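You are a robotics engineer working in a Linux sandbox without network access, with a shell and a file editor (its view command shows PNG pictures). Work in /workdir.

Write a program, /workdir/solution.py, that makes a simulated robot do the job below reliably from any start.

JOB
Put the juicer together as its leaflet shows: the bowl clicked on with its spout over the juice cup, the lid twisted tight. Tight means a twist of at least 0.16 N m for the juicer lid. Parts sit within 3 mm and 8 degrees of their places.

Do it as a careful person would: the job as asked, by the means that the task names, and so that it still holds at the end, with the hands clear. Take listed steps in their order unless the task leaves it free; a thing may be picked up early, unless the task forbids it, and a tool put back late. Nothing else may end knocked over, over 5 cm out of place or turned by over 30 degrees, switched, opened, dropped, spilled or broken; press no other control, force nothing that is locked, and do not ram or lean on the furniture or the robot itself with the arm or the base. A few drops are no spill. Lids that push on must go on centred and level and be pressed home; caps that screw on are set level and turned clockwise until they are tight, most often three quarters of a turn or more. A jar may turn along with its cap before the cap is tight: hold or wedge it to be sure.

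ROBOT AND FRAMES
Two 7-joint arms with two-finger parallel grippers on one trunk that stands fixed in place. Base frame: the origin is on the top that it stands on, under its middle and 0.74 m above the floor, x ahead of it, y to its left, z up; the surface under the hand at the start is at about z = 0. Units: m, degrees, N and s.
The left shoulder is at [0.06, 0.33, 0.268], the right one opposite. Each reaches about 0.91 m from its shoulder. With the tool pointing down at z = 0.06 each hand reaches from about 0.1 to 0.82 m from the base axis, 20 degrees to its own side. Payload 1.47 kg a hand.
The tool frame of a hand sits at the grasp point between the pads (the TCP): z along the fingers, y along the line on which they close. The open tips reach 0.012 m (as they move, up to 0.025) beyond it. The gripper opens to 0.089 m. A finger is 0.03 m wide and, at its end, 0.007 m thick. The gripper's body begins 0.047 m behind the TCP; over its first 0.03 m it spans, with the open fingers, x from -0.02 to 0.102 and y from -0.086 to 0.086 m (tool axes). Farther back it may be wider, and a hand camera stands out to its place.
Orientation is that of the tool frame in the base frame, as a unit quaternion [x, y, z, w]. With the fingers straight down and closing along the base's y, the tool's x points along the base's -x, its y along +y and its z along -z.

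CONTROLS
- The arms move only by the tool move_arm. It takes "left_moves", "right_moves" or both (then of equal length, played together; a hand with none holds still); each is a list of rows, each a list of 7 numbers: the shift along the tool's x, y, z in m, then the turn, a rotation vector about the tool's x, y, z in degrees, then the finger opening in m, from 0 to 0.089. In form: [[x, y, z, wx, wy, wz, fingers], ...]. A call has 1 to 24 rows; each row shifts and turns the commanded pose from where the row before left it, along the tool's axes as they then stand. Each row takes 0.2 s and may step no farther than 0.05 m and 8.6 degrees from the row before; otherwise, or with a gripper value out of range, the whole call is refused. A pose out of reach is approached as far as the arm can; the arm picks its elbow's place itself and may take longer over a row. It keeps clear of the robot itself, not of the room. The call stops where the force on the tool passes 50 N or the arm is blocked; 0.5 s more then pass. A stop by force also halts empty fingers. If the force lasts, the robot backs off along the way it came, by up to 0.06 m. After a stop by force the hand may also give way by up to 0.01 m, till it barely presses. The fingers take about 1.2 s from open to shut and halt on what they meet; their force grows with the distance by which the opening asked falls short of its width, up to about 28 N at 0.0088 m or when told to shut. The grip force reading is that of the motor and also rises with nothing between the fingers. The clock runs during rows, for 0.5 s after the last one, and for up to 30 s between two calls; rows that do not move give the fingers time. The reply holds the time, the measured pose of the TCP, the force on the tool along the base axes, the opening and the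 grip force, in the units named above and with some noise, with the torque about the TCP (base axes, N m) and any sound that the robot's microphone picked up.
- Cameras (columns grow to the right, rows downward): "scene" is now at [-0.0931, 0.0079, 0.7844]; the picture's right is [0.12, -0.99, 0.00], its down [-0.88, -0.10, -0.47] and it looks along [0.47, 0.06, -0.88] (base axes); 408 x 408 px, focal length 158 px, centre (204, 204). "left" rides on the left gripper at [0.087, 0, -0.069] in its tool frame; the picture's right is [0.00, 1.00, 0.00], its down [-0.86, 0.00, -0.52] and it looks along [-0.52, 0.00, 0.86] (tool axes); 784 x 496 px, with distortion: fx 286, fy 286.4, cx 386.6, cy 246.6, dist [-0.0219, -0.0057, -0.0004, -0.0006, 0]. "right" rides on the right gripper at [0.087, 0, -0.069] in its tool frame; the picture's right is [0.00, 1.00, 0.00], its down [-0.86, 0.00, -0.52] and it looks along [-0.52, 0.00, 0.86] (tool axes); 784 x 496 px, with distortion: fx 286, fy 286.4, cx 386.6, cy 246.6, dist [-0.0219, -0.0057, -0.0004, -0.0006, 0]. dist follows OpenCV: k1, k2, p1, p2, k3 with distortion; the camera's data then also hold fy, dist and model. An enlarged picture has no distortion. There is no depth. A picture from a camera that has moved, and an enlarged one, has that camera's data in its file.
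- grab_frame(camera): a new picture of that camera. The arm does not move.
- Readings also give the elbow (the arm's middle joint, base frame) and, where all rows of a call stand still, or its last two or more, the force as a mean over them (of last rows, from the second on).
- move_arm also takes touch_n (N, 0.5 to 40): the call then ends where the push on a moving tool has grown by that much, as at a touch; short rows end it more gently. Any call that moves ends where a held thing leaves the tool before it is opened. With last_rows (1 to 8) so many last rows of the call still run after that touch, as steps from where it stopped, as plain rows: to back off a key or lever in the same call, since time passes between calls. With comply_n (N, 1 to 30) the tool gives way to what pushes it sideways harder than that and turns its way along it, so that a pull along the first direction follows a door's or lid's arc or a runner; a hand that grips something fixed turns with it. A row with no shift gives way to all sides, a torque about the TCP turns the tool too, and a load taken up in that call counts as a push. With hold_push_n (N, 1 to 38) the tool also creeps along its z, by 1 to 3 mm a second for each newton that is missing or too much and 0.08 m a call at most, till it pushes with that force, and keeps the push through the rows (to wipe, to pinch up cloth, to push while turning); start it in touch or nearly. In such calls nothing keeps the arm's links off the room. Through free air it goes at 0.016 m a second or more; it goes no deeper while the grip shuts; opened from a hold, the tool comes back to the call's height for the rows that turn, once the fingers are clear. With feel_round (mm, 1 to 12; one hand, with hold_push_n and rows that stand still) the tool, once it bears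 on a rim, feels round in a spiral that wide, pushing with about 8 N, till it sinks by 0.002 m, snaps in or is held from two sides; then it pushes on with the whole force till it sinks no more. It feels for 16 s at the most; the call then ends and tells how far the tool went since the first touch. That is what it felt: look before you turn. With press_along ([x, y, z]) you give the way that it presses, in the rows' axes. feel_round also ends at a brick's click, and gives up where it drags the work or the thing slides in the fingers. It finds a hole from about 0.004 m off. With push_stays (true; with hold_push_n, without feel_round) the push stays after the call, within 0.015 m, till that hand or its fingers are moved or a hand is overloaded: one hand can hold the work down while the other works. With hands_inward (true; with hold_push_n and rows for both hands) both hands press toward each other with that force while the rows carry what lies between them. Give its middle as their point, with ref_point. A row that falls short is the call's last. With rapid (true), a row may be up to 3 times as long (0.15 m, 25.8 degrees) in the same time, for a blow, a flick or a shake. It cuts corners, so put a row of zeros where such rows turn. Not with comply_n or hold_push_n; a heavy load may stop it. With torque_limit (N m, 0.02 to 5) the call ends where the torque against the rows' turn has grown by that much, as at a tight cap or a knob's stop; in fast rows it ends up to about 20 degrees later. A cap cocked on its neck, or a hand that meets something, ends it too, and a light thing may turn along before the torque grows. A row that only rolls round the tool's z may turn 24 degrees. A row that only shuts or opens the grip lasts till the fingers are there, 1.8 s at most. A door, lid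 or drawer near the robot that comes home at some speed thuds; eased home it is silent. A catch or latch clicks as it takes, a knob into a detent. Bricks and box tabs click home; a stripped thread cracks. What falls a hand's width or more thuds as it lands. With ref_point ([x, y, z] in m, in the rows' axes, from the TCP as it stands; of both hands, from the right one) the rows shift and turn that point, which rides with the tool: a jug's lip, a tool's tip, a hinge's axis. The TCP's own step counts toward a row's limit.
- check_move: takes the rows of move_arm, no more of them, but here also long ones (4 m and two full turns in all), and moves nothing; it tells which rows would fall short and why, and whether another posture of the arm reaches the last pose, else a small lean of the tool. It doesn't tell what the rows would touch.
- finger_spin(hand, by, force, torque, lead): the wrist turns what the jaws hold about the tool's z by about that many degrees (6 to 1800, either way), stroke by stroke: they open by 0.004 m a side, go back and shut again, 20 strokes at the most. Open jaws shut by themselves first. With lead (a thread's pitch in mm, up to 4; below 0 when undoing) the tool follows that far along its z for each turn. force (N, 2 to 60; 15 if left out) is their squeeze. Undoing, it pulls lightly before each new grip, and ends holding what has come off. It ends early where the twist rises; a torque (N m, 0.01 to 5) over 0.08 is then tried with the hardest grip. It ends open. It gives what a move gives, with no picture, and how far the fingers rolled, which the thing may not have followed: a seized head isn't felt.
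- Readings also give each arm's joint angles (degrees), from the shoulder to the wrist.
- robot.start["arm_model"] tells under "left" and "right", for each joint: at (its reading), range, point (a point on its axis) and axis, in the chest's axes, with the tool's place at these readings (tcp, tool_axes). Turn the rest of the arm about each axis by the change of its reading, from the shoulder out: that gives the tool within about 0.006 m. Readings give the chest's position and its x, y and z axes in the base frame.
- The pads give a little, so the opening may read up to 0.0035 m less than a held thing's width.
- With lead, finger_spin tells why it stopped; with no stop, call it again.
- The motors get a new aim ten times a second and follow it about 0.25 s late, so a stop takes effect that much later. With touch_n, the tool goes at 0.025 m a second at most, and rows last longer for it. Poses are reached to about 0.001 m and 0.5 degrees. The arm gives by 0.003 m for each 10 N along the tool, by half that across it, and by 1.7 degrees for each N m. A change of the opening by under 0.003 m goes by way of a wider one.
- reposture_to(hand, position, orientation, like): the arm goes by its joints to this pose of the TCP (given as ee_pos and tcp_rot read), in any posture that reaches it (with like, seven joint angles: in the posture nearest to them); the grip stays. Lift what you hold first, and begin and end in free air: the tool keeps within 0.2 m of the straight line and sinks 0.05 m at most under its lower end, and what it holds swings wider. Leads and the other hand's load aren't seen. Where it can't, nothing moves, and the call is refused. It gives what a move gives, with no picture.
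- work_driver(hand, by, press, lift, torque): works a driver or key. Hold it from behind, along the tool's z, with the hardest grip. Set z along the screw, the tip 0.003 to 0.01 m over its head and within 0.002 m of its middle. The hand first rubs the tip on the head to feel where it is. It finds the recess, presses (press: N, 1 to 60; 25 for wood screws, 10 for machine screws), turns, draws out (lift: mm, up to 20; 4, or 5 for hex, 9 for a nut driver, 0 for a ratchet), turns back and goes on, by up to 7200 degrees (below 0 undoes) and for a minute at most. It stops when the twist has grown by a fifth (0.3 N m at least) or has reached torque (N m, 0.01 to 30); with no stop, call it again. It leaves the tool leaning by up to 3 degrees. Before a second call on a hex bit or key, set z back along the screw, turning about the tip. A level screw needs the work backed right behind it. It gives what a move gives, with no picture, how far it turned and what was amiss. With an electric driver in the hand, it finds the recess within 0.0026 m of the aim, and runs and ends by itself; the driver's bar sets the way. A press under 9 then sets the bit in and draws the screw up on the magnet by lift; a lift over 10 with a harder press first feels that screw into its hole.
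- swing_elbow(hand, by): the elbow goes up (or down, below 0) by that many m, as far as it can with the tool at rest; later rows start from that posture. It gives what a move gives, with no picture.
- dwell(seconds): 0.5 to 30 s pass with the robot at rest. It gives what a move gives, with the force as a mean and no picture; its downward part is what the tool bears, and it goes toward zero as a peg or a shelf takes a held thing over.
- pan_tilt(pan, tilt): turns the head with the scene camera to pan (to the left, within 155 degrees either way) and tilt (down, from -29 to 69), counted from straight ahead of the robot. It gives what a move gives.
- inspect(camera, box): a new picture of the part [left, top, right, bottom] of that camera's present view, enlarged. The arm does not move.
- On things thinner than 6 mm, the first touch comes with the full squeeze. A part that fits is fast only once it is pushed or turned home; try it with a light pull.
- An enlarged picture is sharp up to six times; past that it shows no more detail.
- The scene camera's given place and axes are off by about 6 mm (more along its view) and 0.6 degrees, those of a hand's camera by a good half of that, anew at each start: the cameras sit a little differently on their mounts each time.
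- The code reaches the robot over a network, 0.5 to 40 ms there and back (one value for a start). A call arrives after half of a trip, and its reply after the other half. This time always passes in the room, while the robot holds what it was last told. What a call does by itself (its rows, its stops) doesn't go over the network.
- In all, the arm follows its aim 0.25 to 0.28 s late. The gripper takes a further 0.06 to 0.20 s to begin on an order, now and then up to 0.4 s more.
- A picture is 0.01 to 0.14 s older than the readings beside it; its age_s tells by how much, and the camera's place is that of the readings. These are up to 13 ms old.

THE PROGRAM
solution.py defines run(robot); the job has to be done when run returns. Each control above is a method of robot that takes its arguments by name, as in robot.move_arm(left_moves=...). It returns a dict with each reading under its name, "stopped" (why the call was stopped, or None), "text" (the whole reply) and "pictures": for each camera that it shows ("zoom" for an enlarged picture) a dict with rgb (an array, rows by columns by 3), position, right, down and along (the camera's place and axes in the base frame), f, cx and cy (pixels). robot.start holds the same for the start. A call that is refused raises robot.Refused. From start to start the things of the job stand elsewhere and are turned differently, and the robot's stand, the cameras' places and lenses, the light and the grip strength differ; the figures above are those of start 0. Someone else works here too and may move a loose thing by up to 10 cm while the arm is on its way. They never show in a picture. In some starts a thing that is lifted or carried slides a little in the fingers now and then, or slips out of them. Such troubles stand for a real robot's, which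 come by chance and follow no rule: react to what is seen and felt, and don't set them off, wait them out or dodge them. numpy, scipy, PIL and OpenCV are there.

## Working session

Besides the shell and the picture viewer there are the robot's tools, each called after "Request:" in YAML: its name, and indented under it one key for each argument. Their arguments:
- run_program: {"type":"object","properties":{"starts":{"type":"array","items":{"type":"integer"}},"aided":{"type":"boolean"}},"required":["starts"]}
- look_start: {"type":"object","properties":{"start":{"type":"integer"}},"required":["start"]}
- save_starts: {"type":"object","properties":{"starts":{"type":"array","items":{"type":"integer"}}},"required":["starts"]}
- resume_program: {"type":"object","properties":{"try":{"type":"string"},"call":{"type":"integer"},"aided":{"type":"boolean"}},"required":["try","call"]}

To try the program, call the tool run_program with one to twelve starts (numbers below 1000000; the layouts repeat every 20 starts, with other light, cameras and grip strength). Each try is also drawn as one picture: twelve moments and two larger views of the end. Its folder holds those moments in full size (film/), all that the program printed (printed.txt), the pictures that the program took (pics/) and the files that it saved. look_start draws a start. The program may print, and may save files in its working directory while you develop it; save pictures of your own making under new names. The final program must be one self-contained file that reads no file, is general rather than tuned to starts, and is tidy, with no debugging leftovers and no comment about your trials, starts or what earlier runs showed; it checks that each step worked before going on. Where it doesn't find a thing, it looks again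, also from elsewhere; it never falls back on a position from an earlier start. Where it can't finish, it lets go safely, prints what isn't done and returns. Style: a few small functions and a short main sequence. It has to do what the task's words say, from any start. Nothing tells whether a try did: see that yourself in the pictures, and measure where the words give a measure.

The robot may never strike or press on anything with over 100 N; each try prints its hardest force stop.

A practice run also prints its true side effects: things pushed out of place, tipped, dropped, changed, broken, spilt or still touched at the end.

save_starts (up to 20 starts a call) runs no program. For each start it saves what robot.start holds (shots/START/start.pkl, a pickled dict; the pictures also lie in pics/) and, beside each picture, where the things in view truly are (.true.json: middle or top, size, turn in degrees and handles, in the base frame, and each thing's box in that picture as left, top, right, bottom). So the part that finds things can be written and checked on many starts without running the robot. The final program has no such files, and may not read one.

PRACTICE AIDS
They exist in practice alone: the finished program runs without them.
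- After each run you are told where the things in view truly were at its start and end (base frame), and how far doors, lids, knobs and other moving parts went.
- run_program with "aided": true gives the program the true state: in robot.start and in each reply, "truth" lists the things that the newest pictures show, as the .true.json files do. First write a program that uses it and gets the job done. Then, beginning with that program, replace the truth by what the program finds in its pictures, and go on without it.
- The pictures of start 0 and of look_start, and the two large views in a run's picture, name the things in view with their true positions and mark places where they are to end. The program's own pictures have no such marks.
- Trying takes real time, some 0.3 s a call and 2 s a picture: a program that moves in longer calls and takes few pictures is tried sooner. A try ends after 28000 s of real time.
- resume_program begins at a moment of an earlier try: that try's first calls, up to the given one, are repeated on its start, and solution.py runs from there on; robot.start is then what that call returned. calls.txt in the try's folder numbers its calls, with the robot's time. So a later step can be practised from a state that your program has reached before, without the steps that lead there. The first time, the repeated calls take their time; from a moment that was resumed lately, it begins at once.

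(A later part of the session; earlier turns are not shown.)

```bash
cd /workdir && sed -n 1,420p solution.py
```

```text
"""Puts the juicer together in the leaflet's order, guided by the hand cameras and by touch.

Lengths are in m and angles in radians. A pose is a 4 x 4 matrix in the robot's base frame.
A part's frame lies in the middle of its foot, with z up its axis.
"""
from contextlib import suppress
from dataclasses import dataclass, replace
from functools import cached_property
from itertools import product

import cv2
import numpy as np
from scipy.ndimage import maximum_filter1d
from scipy.spatial.transform import Rotation, Slerp

DEG = np.pi / 180


class Mishap(Exception):
    """Something went wrong that another attempt can make good."""


class Trouble(Exception):
    """The job cannot be finished."""


# ---------------------------------------------------------------- poses

def pose_of(x=0.0, y=0.0, z=0.0, turn=(0.0, 0.0, 0.0)):
    """A pose, or many where arrays are given."""
    turn = Rotation.from_rotvec(np.array(turn, float)).as_matrix()
    pose = np.zeros(np.broadcast(x, y, z, turn[..., 0, 0]).shape + (4, 4))
    pose[..., :3, :3] = turn
    pose[..., 0, 3], pose[..., 1, 3], pose[..., 2, 3], pose[..., 3, 3] = x, y, z, 1
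    return pose


def spin(angle):
    return pose_of(turn=np.multiply.outer(angle, [0, 0, 1]))


def lean(angle):
    return pose_of(turn=np.multiply.outer(angle, [0, 1, 0]))


def raised(pose, by):
    return pose_of(z=by) @ pose


def backed(pose, by):
    """A tool pose drawn back along the fingers."""
    return pose @ pose_of(z=-by)


def apply(pose, points):
    return points @ pose[..., :3, :3].swapaxes(-1, -2) + pose[..., None, :3, 3]


def turn_of(pose):
    return Rotation.from_matrix(pose[:3, :3]).as_rotvec()


def yaw_of(pose):
    return np.arctan2(pose[..., 1, 0] - pose[..., 0, 1], pose[..., 0, 0] + pose[..., 1, 1])


def upright(pose):
    """The same place and heading, standing straight on the table."""
    return pose_of(*pose[:2, 3]) @ spin(yaw_of(pose))


def facing(pose, heading):
    return pose @ spin(heading - yaw_of(pose))


def tilt_of(pose):
    return np.arccos(np.clip(pose[..., 2, 2], -1, 1))


def gap(one, other):
    return np.linalg.norm(one[..., :3, 3] - other[..., :3, 3], axis=-1)


def unit(vectors):
    return vectors / (np.linalg.norm(vectors, axis=-1, keepdims=True) + 1e-12)


def ramp(values, low, high):
    return np.clip((values - low) / (high - low), 0, 1)


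def wrap(angle):
    return (angle + np.pi) % (2 * np.pi) - np.pi


def grid(*axes):
    return np.stack(np.meshgrid(*axes), -1).reshape(-1, len(axes))


def span(reach, step):
    return np.arange(-reach, reach + 1e-9, step)


inv = np.linalg.inv
DOWN = lean(np.pi)
TURNS = spin(np.arange(0, 360, 10) * DEG)
RANDOM = np.random.default_rng(0)


# ---------------------------------------------------------------- the things

@dataclass
class Shape:
    """What a thing looks like, in its own frame."""
    height: float
    bulk: list          # cylinders (x, y, radius, top) to keep clear of
    tubes: list         # opaque tubes round the axis (outer radius, inner radius, bottom, top)
    rings: list         # level circles (radius, z[, y])
    rods: list = ()     # round walls (from, to, radius, radius), seen as two straight edges
    lines: list = ()    # straight edges (from, to)
    marks: list = ()    # circles (colour, radius, z[, y[, x]]) that show the thing's colours
    lying: float = 0.0  # the tilt of its axis where it lies on its side


@dataclass
class Site:
    """A place where the fingers can close on a part."""
    z: float            # how far up the part the finger tips lie
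    width: float
    leans: tuple        # angles between the fingers and the part's axis, in degrees, 0 from its top; none: by its ends
    wall: float = 0.0   # how far from the axis the pads meet on a wall; 0 for a grip across the middle

    @property
    def opening(self):
        return min(self.width + 0.025, 0.089)


@dataclass
class Step:
    """Where a part goes, in the frame of the juicer's base, and how it is held."""
    seat: tuple         # the place of its foot in the end
    top: float          # height of the juicer that its foot has to pass over
    gate: float         # height of its foot at the narrowest opening on its way down
    rest: float         # height that its foot has to come down to while it is held
    sites: list         # it is put in by the first; the others serve to fetch it and stand it up


BASE, LEAFLET = "juicer base", "juicer leaflet"
CUP, BOWL, CAGE, SIEVE = "juice cup", "juicing bowl", "wiper cage", "juicer sieve"
AUGER, LID, PUSHER = "auger", "juicer lid", "pusher"

SEARCH_ORDER = LEAFLET, BASE, LID, CAGE, CUP, AUGER, BOWL, SIEVE, PUSHER

CARD_FRONT, CARD_RIDGE, CARD_BACK, CARD_SIDE, CARD_HEIGHT = -0.0965, 0.049, 0.0965, 0.21, 0.263
CARD = [(CARD_FRONT, CARD_SIDE, 0), (CARD_RIDGE, CARD_SIDE, CARD_HEIGHT),
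        (CARD_RIDGE, -CARD_SIDE, CARD_HEIGHT), (CARD_FRONT, -CARD_SIDE, 0)]

PLATE = [(0.0354, -0.06, 0.0082), (0.0354, -0.1354, 0.0082), (-0.0354, -0.1354, 0.0082), (-0.0354, -0.06, 0.0082)]

# The bowl's spout and handle, as rods (from, to, radius).
FITTINGS = [((0, -0.063, 0.0188), (0, -0.087, 0.0172), 0.009), ((0.082, 0, 0.03), (0.082, 0, 0.05), 0.006),
            ((0.06, 0, 0.064), (0.077, 0, 0.0585), 0.006), ((0.06, 0, 0.016), (0.077, 0, 0.0215), 0.006),
            ((0.055, 0, 0.015), (0.055, 0, 0.062), 0.007), ((0, -0.087, 0.0172), (0, -0.097, 0.0115), 0.009)]

SHAPES = {
    LEAFLET: Shape(
        CARD_HEIGHT, [], tubes=[], rings=[], lines=[(CARD[i - 1], CARD[i]) for i in range(4)],
        marks=[("white", 0, CARD_HEIGHT * t, y, CARD_FRONT + t * (CARD_RIDGE - CARD_FRONT))
               for t in (0.1, 0.5, 0.9) for y in (-0.19, 0, 0.19)]),
    BASE: Shape(
        0.131, [(0, 0, 0.063, 0.106), (0, 0, 0.007, 0.131), (0, -0.1, 0.045, 0.013)],
        tubes=[(0.063, 0, 0, 0.016), (0.061, 0, 0, 0.06), (0.0585, 0, 0, 0.09), (0.0566, 0.052, 0, 0.1035), (0.0566, 0, 0, 0.1)],
        rings=[(0.0566, 0.1053), (0.0546, 0.1053), (0.0526, 0.1038), (0.0521, 0.1006), (0.0047, 0.131), (0.0061, 0.1298),
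               (0.063, 0.0155), (0.0293, 0.0128, -0.1), (0.0317, 0.013, -0.1)],
        lines=list(zip(PLATE, PLATE[1:])),
        marks=[("green", 0.045, 0.105), ("green", 0.063, 0.03), ("green", 0.028, 0.013, -0.1), ("green", 0.015, 0.01, -0.1)]),
    CUP: Shape(
        0.066, [(0, 0, 0.027, 0.066)],
        tubes=[(0.027, 0, 0, 0.065)],
        rings=[(0.027, 0.066), (0.024, 0.066), (0.027, 0.001)],
        rods=[((0, 0, 0), (0, 0, 0.066), 0.027, 0.027)],
        marks=[("yellow", 0.027, 0.02), ("yellow", 0.027, 0.045), ("yellow", 0.02, 0.066), ("yellow", 0.02, 0)],
        lying=90 * DEG),
    BOWL: Shape(
        0.085, [(0, 0, 0.053, 0.085), (0.062, 0, 0.011, 0.075), (0.079, 0, 0.011, 0.075),
                (0, -0.065, 0.014, 0.035), (0, -0.088, 0.012, 0.03)],
        tubes=[(0.052, 0.049, 0, 0.085), (0.052, 0.007, 0, 0.003)],
        rings=[(0.052, 0.085), (0.049, 0.085), (0.052, 0.0), (0.049, 0.004), (0.007, 0.003)],
        rods=[((0, 0, 0), (0, 0, 0.085), 0.052, 0.052), *((*ends, radius, radius) for *ends, radius in FITTINGS[:3])],
        marks=[("dark", 0.03, 0.004), ("dark", 0.003, 0.019, -0.07), ("dark", 0.003, 0.015, -0.086),
               ("dark", 0.002, 0.062, 0, 0.068), ("dark", 0.002, 0.04, 0, 0.082)],
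        lying=90 * DEG),
    CAGE: Shape(
        0.076, [(0, 0, 0.048, 0.076)],
        tubes=[(0.048, 0.0445, 0.065, 0.076), (0.048, 0.0445, 0, 0.008)],
        rings=[(radius, z) for radius in (0.048, 0.0445) for z in (0.001, 0.008, 0.065, 0.076)],
        marks=[("orange", radius, z) for radius in (0.048, 0.0445) for z in (0.004, 0.07)],
        lying=90 * DEG),
    SIEVE: Shape(
        0.078, [(0, 0, 0.0435, 0.078)],
        tubes=[(0.0435, 0.04, 0.069, 0.078), (0.030, 0.026, 0, 0.008), (0.031, 0.028, 0.012, 0.025),
               (0.035, 0.0315, 0.03, 0.045), (0.039, 0.0355, 0.05, 0.064)],
        rings=[(0.0435, 0.078), (0.040, 0.078), (0.0435, 0.069), (0.0403, 0.069), (0.030, 0.0), (0.026, 0.0), (0.0268, 0.009)],
        rods=[((0, 0, 0.006), (0, 0, 0.069), 0.029, 0.0415)],
        marks=[("dark", 0.0435, 0.073), ("dark", 0.04, 0.073), ("dark", 0.030, 0.003), ("dark", 0.026, 0.003)],
        lying=79 * DEG),
    AUGER: Shape(
        0.078, [(0, 0, 0.027, 0.065), (0, 0, 0.009, 0.078)],
        tubes=[(0.020, 0, 0, 0.064), (0.027, 0, 0.052, 0.057), (0.009, 0, 0, 0.0765)],
        rings=[(0.0079, 0.078), (0.009, 0.0768), (0.020, 0.0643), (0.027, 0.0575), (0.0212, 0.0)],
        rods=[((0, 0, 0.064), (0, 0, 0.078), 0.009, 0.009), ((0, 0, 0), (0, 0, 0.056), 0.0215, 0.0265)],
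        marks=[("brown", 0.023, 0.061), ("brown", 0.024, 0.035), ("brown", 0.022, 0.015), ("brown", 0.015, 0)],
        lying=84 * DEG),
    LID: Shape(
        0.074, [(0, 0, 0.056, 0.016), (0, 0, 0.023, 0.074)],
        tubes=[(0.056, 0, 0, 0.0135), (0.023, 0, 0, 0.073)],
        rings=[(0.023, 0.074), (0.020, 0.0735), (0.056, 0.0145), (0.056, 0.0)],
        rods=[((0, 0, 0.016), (0, 0, 0.074), 0.023, 0.023)],
        marks=[("green", 0.05, 0.015), ("green", 0.035, 0.015), ("green", 0.023, 0.06), ("green", 0.048, 0)],
        lying=119 * DEG),
    PUSHER: Shape(
        0.076, [(0, 0, 0.0245, 0.076)],
        tubes=[(0.019, 0, 0.002, 0.06), (0.0245, 0, 0.0605, 0.073)],
        rings=[(0.0245, 0.073), (0.0215, 0.076), (0.0245, 0.0605), (0.019, 0.002)],
        rods=[((0, 0, 0), (0, 0, 0.06), 0.019, 0.019), ((0, 0, 0.06), (0, 0, 0.073), 0.0245, 0.0245)],
        marks=[("dark", 0.018, 0.076), ("dark", 0.019, 0.04), ("dark", 0.019, 0.015), ("dark", 0.013, 0)],
        lying=85 * DEG),
}

STRAIGHT, SLANTED, FROM_FOOT = (0, 10), (30, 40, 50, 60, 75, 90), (110, 125, 135, 150)
RIM, FOOT_RIM, ENDWISE = (35, 45, 55), (125, 135, 145), ()

STEPS = {
    CUP: Step((0, -0.1, 0.009), 0.013, 0.013, 0.009,
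              [Site(0.044, 0.053, STRAIGHT), Site(0.035, 0.053, SLANTED + FROM_FOOT), Site(0.033, 0.066, ENDWISE)]),
    BOWL: Step((0, 0, 0.100), 0.131, 0.131, 0.100,
               [Site(0.060, 0.0055, STRAIGHT, 0.0492), Site(0.063, 0.007, RIM, 0.0492)]),
    CAGE: Step((0, 0, 0.104), 0.185, 0.185, 0.135,
               [Site(0.062, 0.006, STRAIGHT, 0.0452), Site(0.059, 0.006, RIM, 0.0452), Site(0.016, 0.006, FOOT_RIM, 0.0452)]),
    SIEVE: Step((0, 0, 0.104), 0.185, 0.185, 0.135,
                [Site(0.065, 0.006, STRAIGHT, 0.0407), Site(0.062, 0.006, RIM, 0.0407), Site(0.013, 0.007, FOOT_RIM, 0.028),
                 Site(0.02, 0.069, (70, 80, 95))]),
    AUGER: Step((0, 0, 0.104), 0.185, 0.131, 0.104,
                [Site(0.067, 0.0175, STRAIGHT), Site(0.05, 0.052, SLANTED), Site(0.02, 0.047, FROM_FOOT),
                 Site(0.039, 0.078, ENDWISE)]),
    LID: Step((0, 0, 0.173), 0.185, 0.185, 0.177,
              [Site(0.039, 0.046, STRAIGHT), Site(0.052, 0.046, SLANTED), Site(0.010, 0.005, FOOT_RIM, 0.0545)]),
    PUSHER: Step((0, 0, 0.187), 0.247, 0.247, 0.187,
                 [Site(0.062, 0.048, STRAIGHT), Site(0.066, 0.048, SLANTED), Site(0.018, 0.038, FROM_FOOT),
                  Site(0.038, 0.076, ENDWISE)]),
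}


def crown(name):
    """What shows of a part once it is in the juicer."""
    shape = SHAPES[name]
    if name not in (CAGE, AUGER, PUSHER):
        return shape
    return replace(shape, rods=(), rings=[ring for ring in shape.rings if ring[1] > 0.055],
                   marks=[mark for mark in shape.marks if mark[2] > 0.055])


def held(name):
    """What shows of a part in the fingers, where the bowl's clear wall hides nothing."""
    shape = SHAPES[name]
    return replace(shape, tubes=shape.tubes[1:]) if name == BOWL else shape


def hull(name):
    """Points round a thing, in its own frame."""
    if name == LEAFLET:
        return np.array([*CARD, (CARD_BACK, CARD_SIDE, 0), (CARD_BACK, -CARD_SIDE, 0)])
    around = [(np.cos(angle), np.sin(angle)) for angle in np.arange(0, 360, 20) * DEG]
    points = [(radius * c, radius * s, z) for radius, _, *ends in SHAPES[name].tubes for z in ends for c, s in around]
    points += [(x + radius * c, y + radius * s, z)
               for x, y, radius, top in SHAPES[name].bulk if x or y for z in (0, top) for c, s in around[::3]]
    return np.array(points)
# ---------------------------------------------------------------- pictures

WHITE = np.array([1.037, 1.0, 0.944])       # the colour of white things that the tints are reckoned for


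def white_balance(picture):
    """The gains that take a camera's colour cast out, judged by the whitest things in a wide picture."""
    pixels = cv2.blur(picture["rgb"].astype("f4") / 255, (3, 3)).reshape(-1, 3)
    pixels = pixels[pixels.max(1) < 0.97]
    white = np.median(pixels[pixels.min(1) >= np.percentile(pixels.min(1), 90)], 0)
    return (WHITE * white.mean() / white).astype("f4")


class View:
    """An enlarged picture with its camera, corrected for its colour cast and for how it sits on its mount."""

    def __init__(self, picture, gains, mount=np.zeros(6)):
        self.f, self.gains = picture["f"], gains
        self.centre = np.array([picture["cx"], picture["cy"]]) - 0.5
        self.image = cv2.GaussianBlur(np.sqrt(picture["rgb"].astype("f4") / 255), (0, 0), 1.0)
        self.open = np.ones(self.image.shape[:2], "u1")
        axes = np.array([picture[name] for name in ("right", "down", "along")]).T
        self.nominal = pose_of(*picture["position"], Rotation.from_matrix(axes).as_rotvec())
        self.set_mount(mount)

    def set_mount(self, mount):
        self.camera = self.nominal @ pose_of(*mount[:3], mount[3:])
        self.eye = self.camera[:3, 3]

    def project(self, points):
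        seen = (points - self.eye) @ self.camera[:3, :3]
        return self.centre + self.f * seen[..., :2] / np.maximum(seen[..., 2:], 0.01)

    def scale(self, points):
        """The length that one pixel covers at these points."""
        return (points - self.eye) @ self.camera[:3, 2] / self.f

    def cover(self, points, margin=0.0):
        """Marks what lies within the outline of these points as hidden."""
        border = cv2.convexHull(np.clip(self.project(points), -1e4, 1e4).astype("i4"))
        cv2.fillConvexPoly(self.open, border, 0)
        cv2.polylines(self.open, [border], True, 0, 1 + int(2 * margin / max(1e-4, self.scale(points).mean())))

    def cells(self, pixels):
        """The rows and columns of the pixels, and whether they are in sight."""
        columns, rows = np.moveaxis(np.clip(pixels + 0.5, 0, np.array(self.open.shape[::-1]) - 1).astype(int), -1, 0)
        inside = (columns > 2) & (rows > 2) & (columns < self.open.shape[1] - 3) & (rows < self.open.shape[0] - 3)
        return rows, columns, inside & (self.open[rows, columns] > 0)

    @cached_property
    def tints(self):
        """For each colour of the things, how much each pixel and its neighbours look like it."""
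        image = self.gains * self.image ** 2 + 0.02
        warm, yellow = np.log(image[..., 0] / image[..., 1]), np.log(image[..., 1] / image[..., 2])
        dark = np.log(np.percentile(image.mean(-1), 90) / image.mean(-1))
        tints = {"green": ramp(warm, 0.05, -0.03) * ramp(yellow, 0.0, 0.08),
                 "yellow": ramp(yellow, 0.15, 0.3) * ramp(warm - 0.22 * yellow, 0.12, 0.06) * ramp(warm, -0.05, 0.02),
                 "orange": ramp(warm, 0.3, 0.45) * ramp(yellow, 0.4, 0.7),
                 "brown": ramp(warm, 0.3, 0.45) * ramp(dark, 0.4, 0.9),
                 "dark": ramp(dark, 0.5, 1.1),
                 "white": ramp(dark, 0.7, 0.3) * ramp(yellow, 0.35, 0.2)}
        return {name: cv2.blur(cv2.dilate(tint, np.ones((3, 3))), (3, 3)) for name, tint in tints.items()}

    @cached_property
    def edge_distances(self):
        """For each of 8 directions, the distance in pixels to the nearest edge that runs that way."""
        dx, dy = (cv2.Sobel(self.image, -1, *order, scale=1000 / 8).astype("i2") for order in ((1, 0), (0, 1)))
        edges = cv2.Canny(dx, dy, 7, 14, L2gradient=True) > 0
        dx, dy = dx.astype("f4"), dy.astype("f4")
        runs = np.arctan2(-2 * (dx * dy).sum(-1), (dy * dy - dx * dx).sum(-1))
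        return np.array([cv2.distanceTransform((~edges | (np.cos(runs - k * np.pi / 4) < 0.8)).astype("u1"), cv2.DIST_L2, 3)
                         for k in range(8)])

    def sample(self, pixels):
        return cv2.remap(self.image, pixels.astype("f4"), None, cv2.INTER_LINEAR, borderMode=cv2.BORDER_REPLICATE)


def ring_points(count, radius, z, y=0.0, x=0.0):
    """Points along a level circle, each followed by its tangent."""
    angles = np.linspace(0, 2 * np.pi, max(3, int(count)), endpoint=False)
    c, s = np.cos(angles), np.sin(angles)
    return np.c_[x + radius * c, y + radius * s, z + 0 * c, -s, c, 0 * c]


def line_points(count, start, end):
    """Points along straight edges, each followed by its tangent."""
    count = max(1, int(count))
    along = (end - start)[..., None, :]
    points = start[..., None, :] + along * (np.arange(count)[:, None] + 0.5) / count
    return np.concatenate([points, 0 * points + unit(along)], -1)


def rod_edges(eyes, start, end, start_radius, end_radius):
    """The two edges that a round wall shows to each eye."""
    axis = unit(end - start)
    along = (eyes - start) @ axis[:, None]
    toward = eyes - start - along * axis
    radius = start_radius + (end_radius - start_radius) * along / np.linalg.norm(end - start)
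    cosine = np.clip(radius / np.linalg.norm(toward, axis=-1, keepdims=True), -1, 1)
    for side in (1, -1):
        out = cosine * unit(toward) + side * np.sqrt(1 - cosine ** 2) * np.cross(axis, unit(toward))
        yield start + start_radius * out, end + end_radius * out


def hidden(points, eyes, tubes):
    """Which points a part's own tubes hide from each eye; all in the part's frame."""
    (x, y, z), (dx, dy, dz) = np.moveaxis(points, -1, 0), np.moveaxis(eyes[..., None, :] - points + 1e-9, -1, 0)
    a, b, c = dx * dx + dy * dy, x * dx + y * dy, x * x + y * y
    behind = np.zeros(dx.shape, bool)
    for outer, inner, bottom, top in tubes:
        ends = np.clip([(bottom - z) / dz, (top - z) / dz], 0, 1)
        t = np.array([np.clip(-b / a, ends.min(0), ends.max(0)), *ends])
        squares = (a * t + 2 * b) * t + c
        behind |= (squares[0] < (outer - 0.0003) ** 2) & (squares.max(0) > (inner + 0.0003) ** 2) & (abs(t[1] - t[2]) > 1e-3)
    return behind


def outline(shape, eyes, spacing, count=0):
    """For each eye, a shape's edge points with their tangents, and which of them can be seen."""
    edges = [ring_points(count or max(0.024, 2 * np.pi * ring[0]) / spacing + 3, *ring) for ring in shape.rings]
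    for start, end in np.reshape(shape.lines, (-1, 2, 3)):
        edges.append(line_points(np.linalg.norm(end - start) / spacing, start, end))
    for start, end, *radii in shape.rods:
        start, end = np.array([start, end])
        edges += [line_points(np.linalg.norm(end - start) / spacing, *edge) for edge in rod_edges(eyes, start, end, *radii)]
    edges = np.concatenate([np.broadcast_to(some, eyes.shape[:-1] + some.shape[-2:]) for some in edges], -2)
    return edges, ~hidden(edges[..., :3], eyes, shape.tubes)


def match(view, shape, pose, reach):
    """Pairs the shape's edge points with edges of the picture within reach of them."""
    edges, seen = outline(shape, apply(inv(pose), view.eye[None])[0], 0.003)
    points = apply(pose, edges[:, :3])
    pixels = view.project(points)
    keep = seen & view.cells(pixels)[2]
    if keep.sum() < 10:
        return np.zeros((0, 9))
    edges, points, pixels = edges[keep], points[keep], pixels[keep]
    normals = (view.project(points + 1e-4 * edges[:, 3:] @ pose[:3, :3].T) - pixels)[:, ::-1] * [1, -1]
    normals /= np.linalg.norm(normals, axis=1, keepdims=True)
    scale = view.scale(points)
    width = max(2.0, reach / np.median(scale))
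    offsets = span(np.ceil(width) + 1, 0.5)
```

```bash
cd /workdir && sed -n 420,900p solution.py
```

```text
    offsets = span(np.ceil(width) + 1, 0.5)
    profiles = view.sample(pixels[:, None] + offsets[:, None] * normals[:, None])
    slopes = np.linalg.norm(profiles[:, 2:] - profiles[:, :-2], axis=-1)
    before, here, after, offsets = slopes[:, :-2], slopes[:, 1:-1], slopes[:, 2:], offsets[2:-2]
    peaks = here * (here >= after) * (here > before) * np.exp(-(offsets / width) ** 2)
    best = np.arange(len(peaks)), peaks.argmax(1)
    shift = offsets[best[1]] + 0.25 * (before - after)[best] / np.minimum((before - 2 * here + after)[best], -1e-9)
    shift = np.where(peaks[best] > 0.004, shift, 1e3)
    return np.c_[edges[:, :3], pixels + shift[:, None] * normals, normals * scale[:, None], here[best], scale]


def pivot(pose, height):
    """A level frame at a point this far up a part's axis."""
    return pose_of(*(pose[..., :3, 3] + height * pose[..., :3, 2]).T)


def nudged(pose, change, frame):
    """The pose shifted by change[:3] and turned by change[3:6] in this frame."""
    return frame @ pose_of(*change.T[:3], change[..., 3:6]) @ inv(frame) @ pose


def misfits(view, pose, pairs):
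    return ((view.project(apply(pose, pairs[:, :3])) - pairs[:, 3:5]) * pairs[:, 5:7]).sum(1)


def in_place(shape, view, pose):
    """Which of the shape's edge points have an edge of the picture right by them."""
    return abs(misfits(view, pose, match(view, shape, pose, 0.0008))) < 0.0005


def descend(residuals, x, spread, scale):
    """A few robust Gauss-Newton steps; spread is how far from zero each unknown is expected to be."""
    for _ in range(4):
        now = residuals(x)
        slopes = np.transpose([(residuals(x + step) - now) / 1e-6 for step in 1e-6 * np.eye(len(x))])
        weighted = slopes.T / (1 + (now / scale) ** 2) / 0.001 ** 2
        x = x - np.linalg.solve(weighted @ slopes + np.diag(spread ** -2.0), weighted @ now + x / spread ** 2)
    return x


def fit(shape, view, pose, spread, frame=None):
    """Refines a pose by the edges in a view; also gives the share of the edges that were found in place."""
    change, frame = np.zeros(6), pivot(pose, shape.height) if frame is None else frame
    for reach in (0.0015, 0.0015, 0.001, 0.0008):
        pairs = match(view, shape, nudged(pose, change, frame), reach)
        change = descend(lambda x: misfits(view, nudged(pose, x, frame), pairs), change, np.array(spread), 0.3 * reach)
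    pose = nudged(pose, change, frame)
    return pose, (abs(misfits(view, pose, pairs)) < 0.0005).sum() / (len(pairs) + 10)


def contrast(view, poses, dark, light):
    """For each pose, how much darker the edge points of one shape show than those of the other."""
    eyes, levels, in_sight = apply(inv(poses), view.eye[None])[:, 0], [], True
    for shape in (dark, light):
        edges, seen = outline(shape, eyes, 0.002, 48)
        pixels = view.project(apply(poses, edges[..., :3]))
        levels.append(view.sample(pixels).mean(-1) + 0.05)
        in_sight = in_sight & seen & view.cells(pixels)[2]
    return (np.clip(np.log(levels[1] / levels[0]), -0.3, 0.3) * in_sight).sum(1) / (in_sight.sum(1) + 10)


# ---------------------------------------------------------------- finding things

TABLE = (0.29, 0.08), (0.35, 0.66)      # middle and half size of the area that is searched
SURE_SCORE, FAIR_SCORE, LEAST_SCORE, LEAST_SHARE = 0.5, 0.43, 0.35, 0.5
COARSE, FINE = (0.006, 0.002), (0.004, 0.0012)          # first and last tolerance of a search
FLAT, TUMBLED = (1, 1, 0.15, 0, 0, 1), (1,) * 6
STANDING = (0.007, 0.007, 0.002, 1e-4, 1e-4, 0.1)       # how far a thing may be off: three shifts, three turns
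ASKEW = (0.007, 0.007, 0.003, 0.05, 0.05, 0.1)
GRIPPED = (0.004, 1e-4, 0.005, 0.001, 0.15, 0.001)
PINCHED = (0.004, 0.0007, 0.005, 0.025, 0.15, 0.05)
GUIDING = (0.004, 0.004, 0.001, 0.003, 0.003, 0.02)
SEATED = (0.002, 0.002, 0.003, 0.08, 0.08, 0.05)


def tint_score(shape, views, poses, occlude):
    """For each pose, the share of the shape's marks that show their colour, less where it shows all round too."""
    points = np.vstack([ring_points(3 + 100 * ring[0], *ring)[:, :3] for _, *ring in shape.marks])
    middles = apply(poses, np.array([[0, 0, shape.height / 2]]))
    halo = ring_points(10, np.hypot(shape.height / 2, abs(points[:, :2]).max()) + 0.012, 0)[:, :3]
    shown, count = 0.0, 0.3 * len(points)
    for view in views:
        tint = view.tints[shape.marks[0][0]]
        rows, columns, seen = view.cells(view.project(middles + halo @ view.camera[:3, :3].T))
        around = (tint[rows, columns] * seen).mean(1, keepdims=True)
        rows, columns, seen = view.cells(view.project(apply(poses, points)))
        if occlude:
            seen &= ~hidden(points, apply(inv(poses), view.eye[None])[:, 0], shape.tubes)
        shown, count = shown + (tint[rows, columns] * (1 - around) * seen).sum(1), count + seen.sum(1)
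    return 1.2 * shown / count


def edge_score(shape, view, poses, tolerance):
    """For each pose, the share of the shape's edges that lie near such an edge of the picture, clutter aside."""
    edges, seen = outline(shape, apply(inv(poses), view.eye[None])[:, 0], shape.height / 5)
    points = apply(poses, edges[..., :3])
    pixels = view.project(points)
    ahead = view.project(apply(poses, edges[..., :3] + 1e-4 * edges[..., 3:])) - pixels
    runs = np.round(np.arctan2(ahead[..., 1], ahead[..., 0]) * 8 / np.pi).astype(int)
    rows, columns, inside = view.cells(pixels)
    along, across = (1 / (1 + (view.edge_distances[(runs + k) % 8, rows, columns] * view.scale(points) / tolerance) ** 2)
                     for k in (0, 4))
    seen, count = seen & inside, seen.sum(1)
    return np.maximum(0, ((along - 0.6 * across) * seen).sum(1)) / (0.55 * seen.sum(1) + 0.45 * count + 1)


def score(shape, views, poses, tolerance=0.002):
    """How well each pose explains the views: about 0.6 where a thing shows clearly."""
    edges = np.linalg.norm([edge_score(shape, view, poses, tolerance) for view in views], 3, axis=0)
    return edges * (0.1 + tint_score(shape, views, poses, True))


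def jittered(shape, poses, sizes, frame=None):
    """The poses shifted and turned at random by about these six sizes, some also spun about their axis."""
    spins = RANDOM.uniform(-np.pi, np.pi, len(poses)) * RANDOM.choice([0, 0.03, 1], len(poses)) * bool(shape.rings)
    frame = pivot(poses, shape.height / 2) if frame is None else frame
    return nudged(poses, RANDOM.normal(size=(len(poses), 6)) * sizes, frame) @ spin(spins)


def leading(poses, values, count, cell):
    """The poses of highest value, no two of them in the same cell."""
    poses = poses[np.argsort(-values)]
    _, firsts = np.unique(np.round(poses[:, :3, 3] / cell) @ [1e8, 1e4, 1], return_index=True)
    return poses[np.sort(firsts)[:count]]


def search(shape, views, poses, free, tolerances=COARSE, frame=None):
    """The best pose near the given ones, and its score; free weighs the shifts and turns that are tried."""
    if len(poses) > 5000:
        poses = leading(poses, tint_score(shape, views, poses, False), 3000, 0.008)
    for tolerance, keep in zip(np.geomspace(*tolerances, 8), (150, 90, 50, 30, 20, 12, 8, 5)):
        best = leading(poses, score(shape, views, poses, tolerance), keep, 0.5 * tolerance)
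        sizes = 0.5 * tolerance * np.multiply(free, [1, 1, 1, *[2 / shape.height] * 3])
        poses = np.concatenate([best, jittered(shape, np.repeat(best, 3 + 200 // keep, 0), sizes, frame)])
    scores = score(shape, views, poses, tolerances[1])
    return poses[scores.argmax()], scores.max()


def aligned(pose, like):
    """A pose, spun about its axis to be nearest to another."""
    return pose @ spin(-yaw_of(inv(like) @ pose))


def measure(name, shape, view, expected, spread, frame=None, restarts=0):
    """A part's pose in a close view, and the share of its edges in place; spread tells how it may have moved."""
    free, starts = np.minimum(1, np.divide(spread, [0.002] * 3 + [0.05] * 3)), [expected]
    for wide, tolerance in ((0.5, 0.0015), (2, 0.004)):
        seeds = jittered(shape, np.tile(expected, (1000, 1, 1)), np.multiply(spread, wide), frame)
        found, _ = search(shape, [view], seeds, free, (tolerance, 0.0008), frame)
        starts.append(found if name == BASE else aligned(found, expected))
    fits = [fit(shape, view, start, spread, frame) for start in starts]
    pose, share = max(fits, key=lambda found: found[1] + 0.02 * (found is fits[0]))
    near = np.minimum(spread, [0.001] * 3 + [0.012] * 3)
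    for turn in range(restarts):        # edges that lie side by side are easily taken for each other
        if share < 0.85:
            start = nudged((pose, expected)[turn % 2], RANDOM.normal(size=6) * near, pivot(pose, shape.height))
            pose, share = max((pose, share), fit(shape, view, start, spread, frame), key=lambda found: found[1])
    return headed(view, pose, 25 * DEG) if name == BOWL else pose, share


def headed(view, pose, reach):
    """The bowl's pose, spun by up to this angle to where its dark spout and handle stand out best."""
    poses = pose @ spin(span(reach, 0.25 * DEG))
    within, beside = (Shape(0, [], [], [], [(*ends, radius + more, radius + more) for *ends, radius in FITTINGS])
                      for more in (-0.0015, 0.0015))
    return poses[contrast(view, poses, within, beside).argmax()]


def right_way_round(shape, view, pose):
    """The pose, or the one with the ends swapped where that has clearly more edges in place."""
    swapped, _ = fit(shape, view, pose @ pose_of(z=shape.height) @ DOWN, ASKEW)
    votes = [np.where(in_place(shape, view, one), 1, -2.5).sum() for one in (pose, swapped)]
    return swapped if votes[1] > votes[0] + 5 else pose


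def cage_is_empty(view, seat):
    """Whether the orange inside of the cage's rim shows, which the sieve would hide."""
    points = ring_points(60, 0.0445, 0.069)[:, :3]
    rows, columns, seen = view.cells(view.project(apply(seat, points)))
    seen &= ~hidden(points, apply(inv(seat), view.eye[None])[0], SHAPES[CAGE].tubes)
    return (view.tints["orange"][rows, columns] * seen).sum() > 0.72 * seen.sum()


def leaning_sieve(view, seat):
    """The sieve's pose in the cage, where its mesh stands out best from its dark bands; its foot may be off centre."""
    sieve = SHAPES[SIEVE]
    bands = replace(sieve, rods=(), rings=[(0.0415, 0.078), (0.04, 0.0715), (0.026, 0.007)])
    mesh = replace(sieve, rods=(), rings=[(0.0385, 0.078), (0.0395, 0.0665), (0.027, 0.012)])
    poses, top = np.tile(seat, (3000, 1, 1)), pivot(seat, sieve.height)
    for shift, tilt in ((0.001, 0.13), (0.0007, 0.02), (0.0004, 0.01)):
        poses = nudged(poses, RANDOM.normal(size=(len(poses), 6)) * [shift, shift, 0, tilt, tilt, 0], top)
        poses = raised(poses, seat[2, 3] - apply(poses, hull(SIEVE))[..., 2].min(-1))
        poses = np.repeat(poses[np.argsort(-contrast(view, poses, bands, mesh))[:30]], 20, 0)
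    return poses[0]


def resting(name, tilt):
    """The poses, spun about its axis, of a part that rests on the table over the origin with this tilt."""
    poses = lean(tilt) @ pose_of(z=-SHAPES[name].height / 2) @ TURNS
    return raised(poses, -apply(poses, hull(name))[..., 2].min(-1))


def strewn(stances, middle, reach, count):
    """Random poses in these stances within reach (x, y) of the middle, with any heading."""
    x, y, heading = RANDOM.uniform(-1, 1, (3, count))
    return pose_of(middle[0] + reach[0] * x, middle[1] + reach[1] * y) @ spin(np.pi * heading) @ np.resize(stances, (count, 4, 4))


def search_around(name, views, pose, tolerances):
    """The best pose and score of a thing that is about there, in about that stance."""
    shape = SHAPES[name]
    return search(shape, views, jittered(shape, np.tile(pose, (300, 1, 1)), 0.004 * np.array(FLAT)), FLAT, tolerances)


def search_table(name, views, area, tolerances):
    """For each stance of a part, the likeliest first: its best pose in an area, and the score less a toll for being unlikely."""
    steepest = 100 * DEG if name in (CUP, BOWL, CAGE) else np.pi
    count = int(np.clip(4e5 * np.prod(area[1]), 2000, 50000))
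    for tilts, toll in (([0.0], 0.0), ([SHAPES[name].lying], 0.02), ([steepest], 0.04), (np.linspace(0, steepest, 40), 0.1)):
        poses = strewn(raised(np.array([resting(name, tilt) for tilt in tilts]), 0.002), *area, count)
        pose, value = search(SHAPES[name], views, poses, TUMBLED if len(tilts) > 1 else FLAT, tolerances)
        yield pose, value - toll


def find_leaflet(views):
    """The leaflet's pose and score: roughly by all views, then by those from the hands, which are truer."""
    shape, free = SHAPES[LEAFLET], np.array([1, 1, 0, 0, 0, 0.5])
    x, y, heading = RANDOM.uniform(-1, 1, (3, 4000))
    pose, _ = search(shape, views, pose_of(0.52 + 0.15 * x, 0.1 + 0.25 * y) @ spin(0.15 * heading), free)
    return search(shape, views[1:], jittered(shape, np.tile(pose, (500, 1, 1)), 0.008 * free), free)


def reconcile(views, poses):
    """The camera's mount and the base's pose that suit all views, in each of which the base was found."""
    shape = SHAPES[BASE]
    start = upright(poses[score(shape, views, np.array(poses), 0.004).argmax()])
    headings, drip_plate = span(np.pi, DEG), replace(shape, rings=shape.rings[-2:], height=0.03)
    rough = sum(edge_score(drip_plate, view, facing(pose, headings), 0.002) for view, pose in zip(views, poses))
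    headings = headings[rough.argmax()] + span(3 * DEG, 0.2 * DEG)
    heading = max(headings, key=lambda heading: sum(in_place(shape, view, facing(pose, heading)).sum() for view, pose in zip(views, poses)))
    start, *poses = [facing(pose, heading) for pose in (start, *poses)]
    spread = np.array([0.02, 0.02, 1e-6, 1e-6, 1e-6, 0.1] + [0.004] * 3 + [0.4 * DEG] * 3)
    x = np.zeros(12)
    for scale in (0.004, 0.0005, 0.0003, 0.0003):
        pairs = [match(view, shape, pose, 0.001) for view, pose in zip(views, poses)]

        def residuals(x):
            for view in views:
                view.set_mount(x[6:])
            return np.concatenate([misfits(view, nudged(start, x, pivot(start, 0)), some) for view, some in zip(views, pairs)])

        x = descend(residuals, x, spread, scale)
        poses = [nudged(start, x, pivot(start, 0))] * len(views)
    return x[6:], poses[0], np.mean(abs(residuals(x)) < 0.0005)


def calibrate(views, poses):
    """Like reconcile, but finds the base anew in each view as the mount gets better known."""
    results = []
    for _ in range(3):
        results.append(reconcile(views, poses))
        mount, pose, share = max(results, key=lambda result: result[2])
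        for view in views:
            view.set_mount(mount)
        poses = [measure(BASE, SHAPES[BASE], view, pose, STANDING)[0] for view in views]
    return mount, pose, share


# ---------------------------------------------------------------- keeping clear

SHOULDERS = {"left": np.array([0.06, 0.33, 0.268]), "right": np.array([0.06, -0.33, 0.268])}
ROBOT_POSTS = [(0.06, 0.33, 0.065, 1.0), (0.06, -0.33, 0.065, 1.0), (0.0, 0.0, 0.07, 1.0)]
UNSEEN_HEIGHT = 0.13    # taken for whatever stands beyond the outermost things


def tip_reach(opening):
    """How far the finger tips stand out beyond the TCP."""
    return np.interp(opening, [0, 0.02, 0.045, 0.06, 0.07, 0.08, 0.089],
                     [0.0245, 0.025, 0.0235, 0.021, 0.0185, 0.0155, 0.012])


def finger_points(opening, side):
    tip, pad = tip_reach(opening), opening / 2
    profile = [(pad, tip), (pad + 0.0065, tip), (pad + 0.013, tip - 0.01), (pad + 0.022, -0.018),
               (0.045 + 0.45 * opening, -0.04), (pad, tip - 0.04)]
    return np.array([(x, side * y, z) for y, z in profile for x in (-0.015, 0, 0.015)])


def hand_points(opening):
    """Points on the outside of fingers, body, camera and wrist, in the tool frame."""
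    body = grid([-0.03, 0, 0.035], [-0.053, 0, 0.053], [-0.047, -0.1])
    camera = grid([0.05, 0.07, 0.107], [-0.02, 0, 0.02], [-0.056, -0.1])
    box = grid([-0.058], [-0.02, 0, 0.02], [-0.083, -0.125])
    wrist = grid([-0.045, 0, 0.045], [-0.045, 0, 0.045], [-0.17, -0.25])
    return np.vstack([finger_points(opening, 1), finger_points(opening, -1), body, camera, box, wrist])


def posts(name, pose):
    """Rows (x, y, radius, top) of upright cylinders that cover a thing."""
    tilt = tilt_of(pose)
    rows = []
    for x, y, radius, top in SHAPES[name].bulk:
        for z in (top,) if tilt < 0.2 else (0.2 * top, 0.8 * top):
            place = apply(pose, np.array([[x, y, z]]))[0]
            rows.append((*place[:2], radius, place[2] + radius * np.sin(tilt) + (tilt >= 0.2) * 0.2 * top * abs(np.cos(tilt))))
    return rows


class Room:
    """What a hand has to keep clear of, as upright obstacles that each have a height."""

    def __init__(self, things, sides):
        self.posts = np.array(ROBOT_POSTS + [row for name, pose in things.items() for row in posts(name, pose)])
        self.card, self.sides = things.get(LEAFLET, pose_of(x=2.0)), sides
        self.stairs = np.arange(8) / 8
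        self.tops = np.r_[self.posts[:, 3], CARD_HEIGHT * (self.stairs + 1 / 8), UNSEEN_HEIGHT]

    def beside(self, points):
        """How far each point is beside each obstacle: the things, the leaflet's slope, the unseen sides."""
        x, y = points[..., :1], points[..., 1:2]
        things = np.hypot(x - self.posts[:, 0], y - self.posts[:, 1]) - self.posts[:, 2]
        on_card = apply(inv(self.card), points)
        card = np.maximum(CARD_FRONT + (CARD_RIDGE - CARD_FRONT) * self.stairs - on_card[..., :1],
                          abs(on_card[..., 1:2]) - CARD_SIDE - 0.005)
        return np.concatenate([things, card, np.minimum(y - self.sides[0], self.sides[1] - y)], -1)

    def before_wall(self, points):
        """For each set of points, how far it keeps from the wall that the leaflet stands at."""
        return CARD_BACK - apply(inv(self.card), points)[..., 0].max(-1)

    def clearance(self, points):
        """For each set of points, its least distance from the things; table and wall count fivefold."""
        return np.minimum(np.maximum(self.beside(points), points[..., 2:] - self.tops).min((-1, -2)),
                          5 * np.minimum(points[..., 2].min(-1) - 0.006, self.before_wall(points)))

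    def lowest(self, way, points, floor, margins):
        """For each pose at height 0, how far up it has to go to pass over all that comes within the margin."""
        points = apply(way, points)
        below = np.where(self.beside(points) < margins[:, None, None], self.tops + 0.026, floor).max(-1)
        return (np.maximum(below, floor) - points[..., 2]).max(-1)


# ---------------------------------------------------------------- the arms

CAMERA = pose_of(0.087, 0, -0.069) @ lean(-31.15 * DEG) @ spin(90 * DEG)
WRIST_RANGE, WRIST_LENGTH = 130 * DEG, 0.247
CRUISE_HEIGHT = 0.42
EASY_POSTURE = [0, -25, 0, 110, 0, 85, 0]
GIVE = 0.00012      # how far the hand yields for each N of a push from the side


def rows_along(way, opening):
    return [[*map(float, (*step[:3, 3], *turn_of(step) / DEG, opening))] for step in inv(way[:-1]) @ way[1:]]


def evenly(way, step):
    """Poses along a way that lie at most one step and 7 degrees apart."""
    turns = Rotation.from_matrix(way[:, :3, :3])
    sizes = np.maximum(gap(way[:-1], way[1:]) / step, (turns[:-1].inv() * turns[1:]).magnitude() / (7 * DEG))
    along = np.r_[0, np.cumsum(sizes + 1e-6)]
    marks = np.linspace(0, along[-1], int(along[-1]) + 2)
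    return pose_of(*(np.interp(marks, along, way[:, i, 3]) for i in range(3)), Slerp(along, turns)(marks).as_rotvec())


class Arm:
    """One arm with its gripper and camera."""

    def __init__(self, robot, side, sounds):
        self.robot, self.side, self.shoulder, self.sounds = robot, side, SHOULDERS[side], sounds
        self.reply = robot.start
        self.opening = min(0.089, self.read("grip_width"))
        self.aim, self.mount, self.gains = self.pose, np.zeros(6), white_balance(robot.start["pictures"][side])
        self.load = self.site = self.grip = None    # the part in the hand, where it is held, the tool in its frame

    def call(self, control, **arguments):
        reply = getattr(self.robot, control)(**arguments)
        self.sounds.append(str(reply.get("heard")))
        return reply

    def read(self, name):
        return self.reply[f"{self.side}_{name}"]

    @property
    def pose(self):
        return pose_of(*self.read("ee_pos"), Rotation.from_quat(self.read("tcp_rot")).as_rotvec())

    @property
    def load_pose(self):
        return self.pose @ inv(self.grip)

    @property
    def points(self):
        """Points on the outside of the hand and of what it holds, in the tool frame."""
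        load = [apply(inv(self.grip), hull(self.load))] if self.load else []
        return np.vstack([hand_points(max(self.opening, self.read("grip_width"))), *load])

    @property
    def floor(self):
        """How high to keep over the table: a load low, but over the trays' rims even if it slides to the finger tips."""
        return max(0.028, 0.014 + min(self.site.z, SHAPES[self.load].height - self.site.z)) if self.load else UNSEEN_HEIGHT

    def forearm(self, poses):
        """For each tool pose, points under the forearm near the wrist."""
        roots = backed(poses, WRIST_LENGTH)[:, None, :3, 3]
        sag = 0.04 + 0.1 * np.sin(tilt_of(poses))
        points = roots + np.array([[0.05], [0.2]]) * (self.shoulder - roots) - np.outer(sag, [0, 0, 1])[:, None]
        return (points[:, None] + grid(*[[-0.03, 0.03]] * 2, [0])[:, None]).reshape(len(poses), -1, 3)

    def holds(self, slack=0.008):
        return 0.4 * self.site.width < self.read("grip_width") < self.site.width + slack

    def wrist(self, poses):
        """The wrist's turn from the middle of its range, where the camera points away from the shoulder."""
        out = poses[..., :2, 3] - self.shoulder[:2]
        return wrap(yaw_of(poses @ DOWN) - np.arctan2(out[..., 1], out[..., 0]) - np.pi)

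    def reaches(self, poses):
        root = backed(poses, WRIST_LENGTH)[..., :3, 3] - self.shoulder
        out = np.hypot(root[..., 0], root[..., 1]) - 0.076
        stretch = np.hypot(out, root[..., 2])
        return ((out > 0.06) & (stretch > 0.125 + 0.1 * np.sin(tilt_of(poses)) ** 2) & (stretch < 0.62)
                & (abs(self.wrist(poses)) < WRIST_RANGE) & (tilt_of(poses) > 110 * DEG))

    def confirms(self, *goals):
        """Asks the robot whether the arm gets to these poses, one after the other."""
        way = [self.pose]
        for goal in goals:
            between = self.sweep(way[-1], goal, (0, 0))[7::8]
            between[:, 2, 3] = np.linspace(way[-1][2, 3], goal[2, 3], len(between) + 1)[1:]
            way += list(between)
        return "short" not in self.call("check_move", **{f"{self.side}_moves": rows_along(np.array(way), 0.04)})["text"]

    def send(self, way, **options):
        """Runs one call along the way and keeps track of the commanded pose; tells why it stopped, or None."""
        self.reply = self.call("move_arm", **{f"{self.side}_moves": rows_along(way, self.opening)}, **options)
        error = inv(way[-1]) @ self.pose
        shift, turn = error[:3, 3], turn_of(error)
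        astray = self.reply["stopped"] or "hold_push_n" in options or np.linalg.norm([*shift, *0.1 * turn]) > 0.003
        self.aim = self.pose if astray else way[-1] @ pose_of(*0.3 * shift, 0.3 * turn)
        if self.load and not self.holds():
            name, self.load = self.load, None
            raise Mishap(f"the {name} has left the fingers")
        return self.reply["stopped"]

    def move(self, *way, step=0.04, **options):
        """Moves through the poses; tells why it stopped, or None."""
        stop = None
        while len(way) and not stop:
            way = evenly(np.array([self.aim, *way]), step)
            stop, way = self.send(way[:25], **options), way[25:]
        return stop

    def press(self, force, goal=None):
        """Bears straight down with this force, on the spot or on the way to a pose, yielding to a push from the side."""
        goal = pose_of(*GIVE * np.array(self.read("force")[:2])) @ (self.aim if goal is None else goal)
        way = evenly(np.array([self.aim, goal]), 0.01)
        way = np.array([*way, *[goal] * (4 * (len(way) < 3))])
        self.send(way, hold_push_n=force, press_along=[float(value) for value in -self.aim[2, :3]])

    def fingers(self, opening):
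        self.opening = opening
        self.send(np.array([self.aim] * 2))

    def let_go(self):
        """Opens the fingers a little, without flinging the part, and draws them back."""
        self.load = None
        for opening in (self.site.width + 0.006, self.site.width + 0.016):
            if opening > self.opening:
                self.fingers(min(opening, self.site.opening))
        self.move(backed(self.aim, 0.06), step=0.02)

    def lift_elbow(self):
        """Swings the elbow back up where it has drifted off to the side."""
        out, elbow = backed(self.pose, WRIST_LENGTH)[:2, 3] - self.shoulder[:2], self.read("elbow") - self.shoulder
        if abs(out[0] * elbow[1] - out[1] * elbow[0]) > 0.08 * np.linalg.norm(out):
            with suppress(self.robot.Refused):
                self.reply = self.call("swing_elbow", hand=self.side, by=0.3)

    def unwind(self, goal):
        """Takes the empty hand up, and by its joints to a high pose in an easy posture."""
        self.move(raised(self.pose, CRUISE_HEIGHT - self.pose[2, 3]))
```

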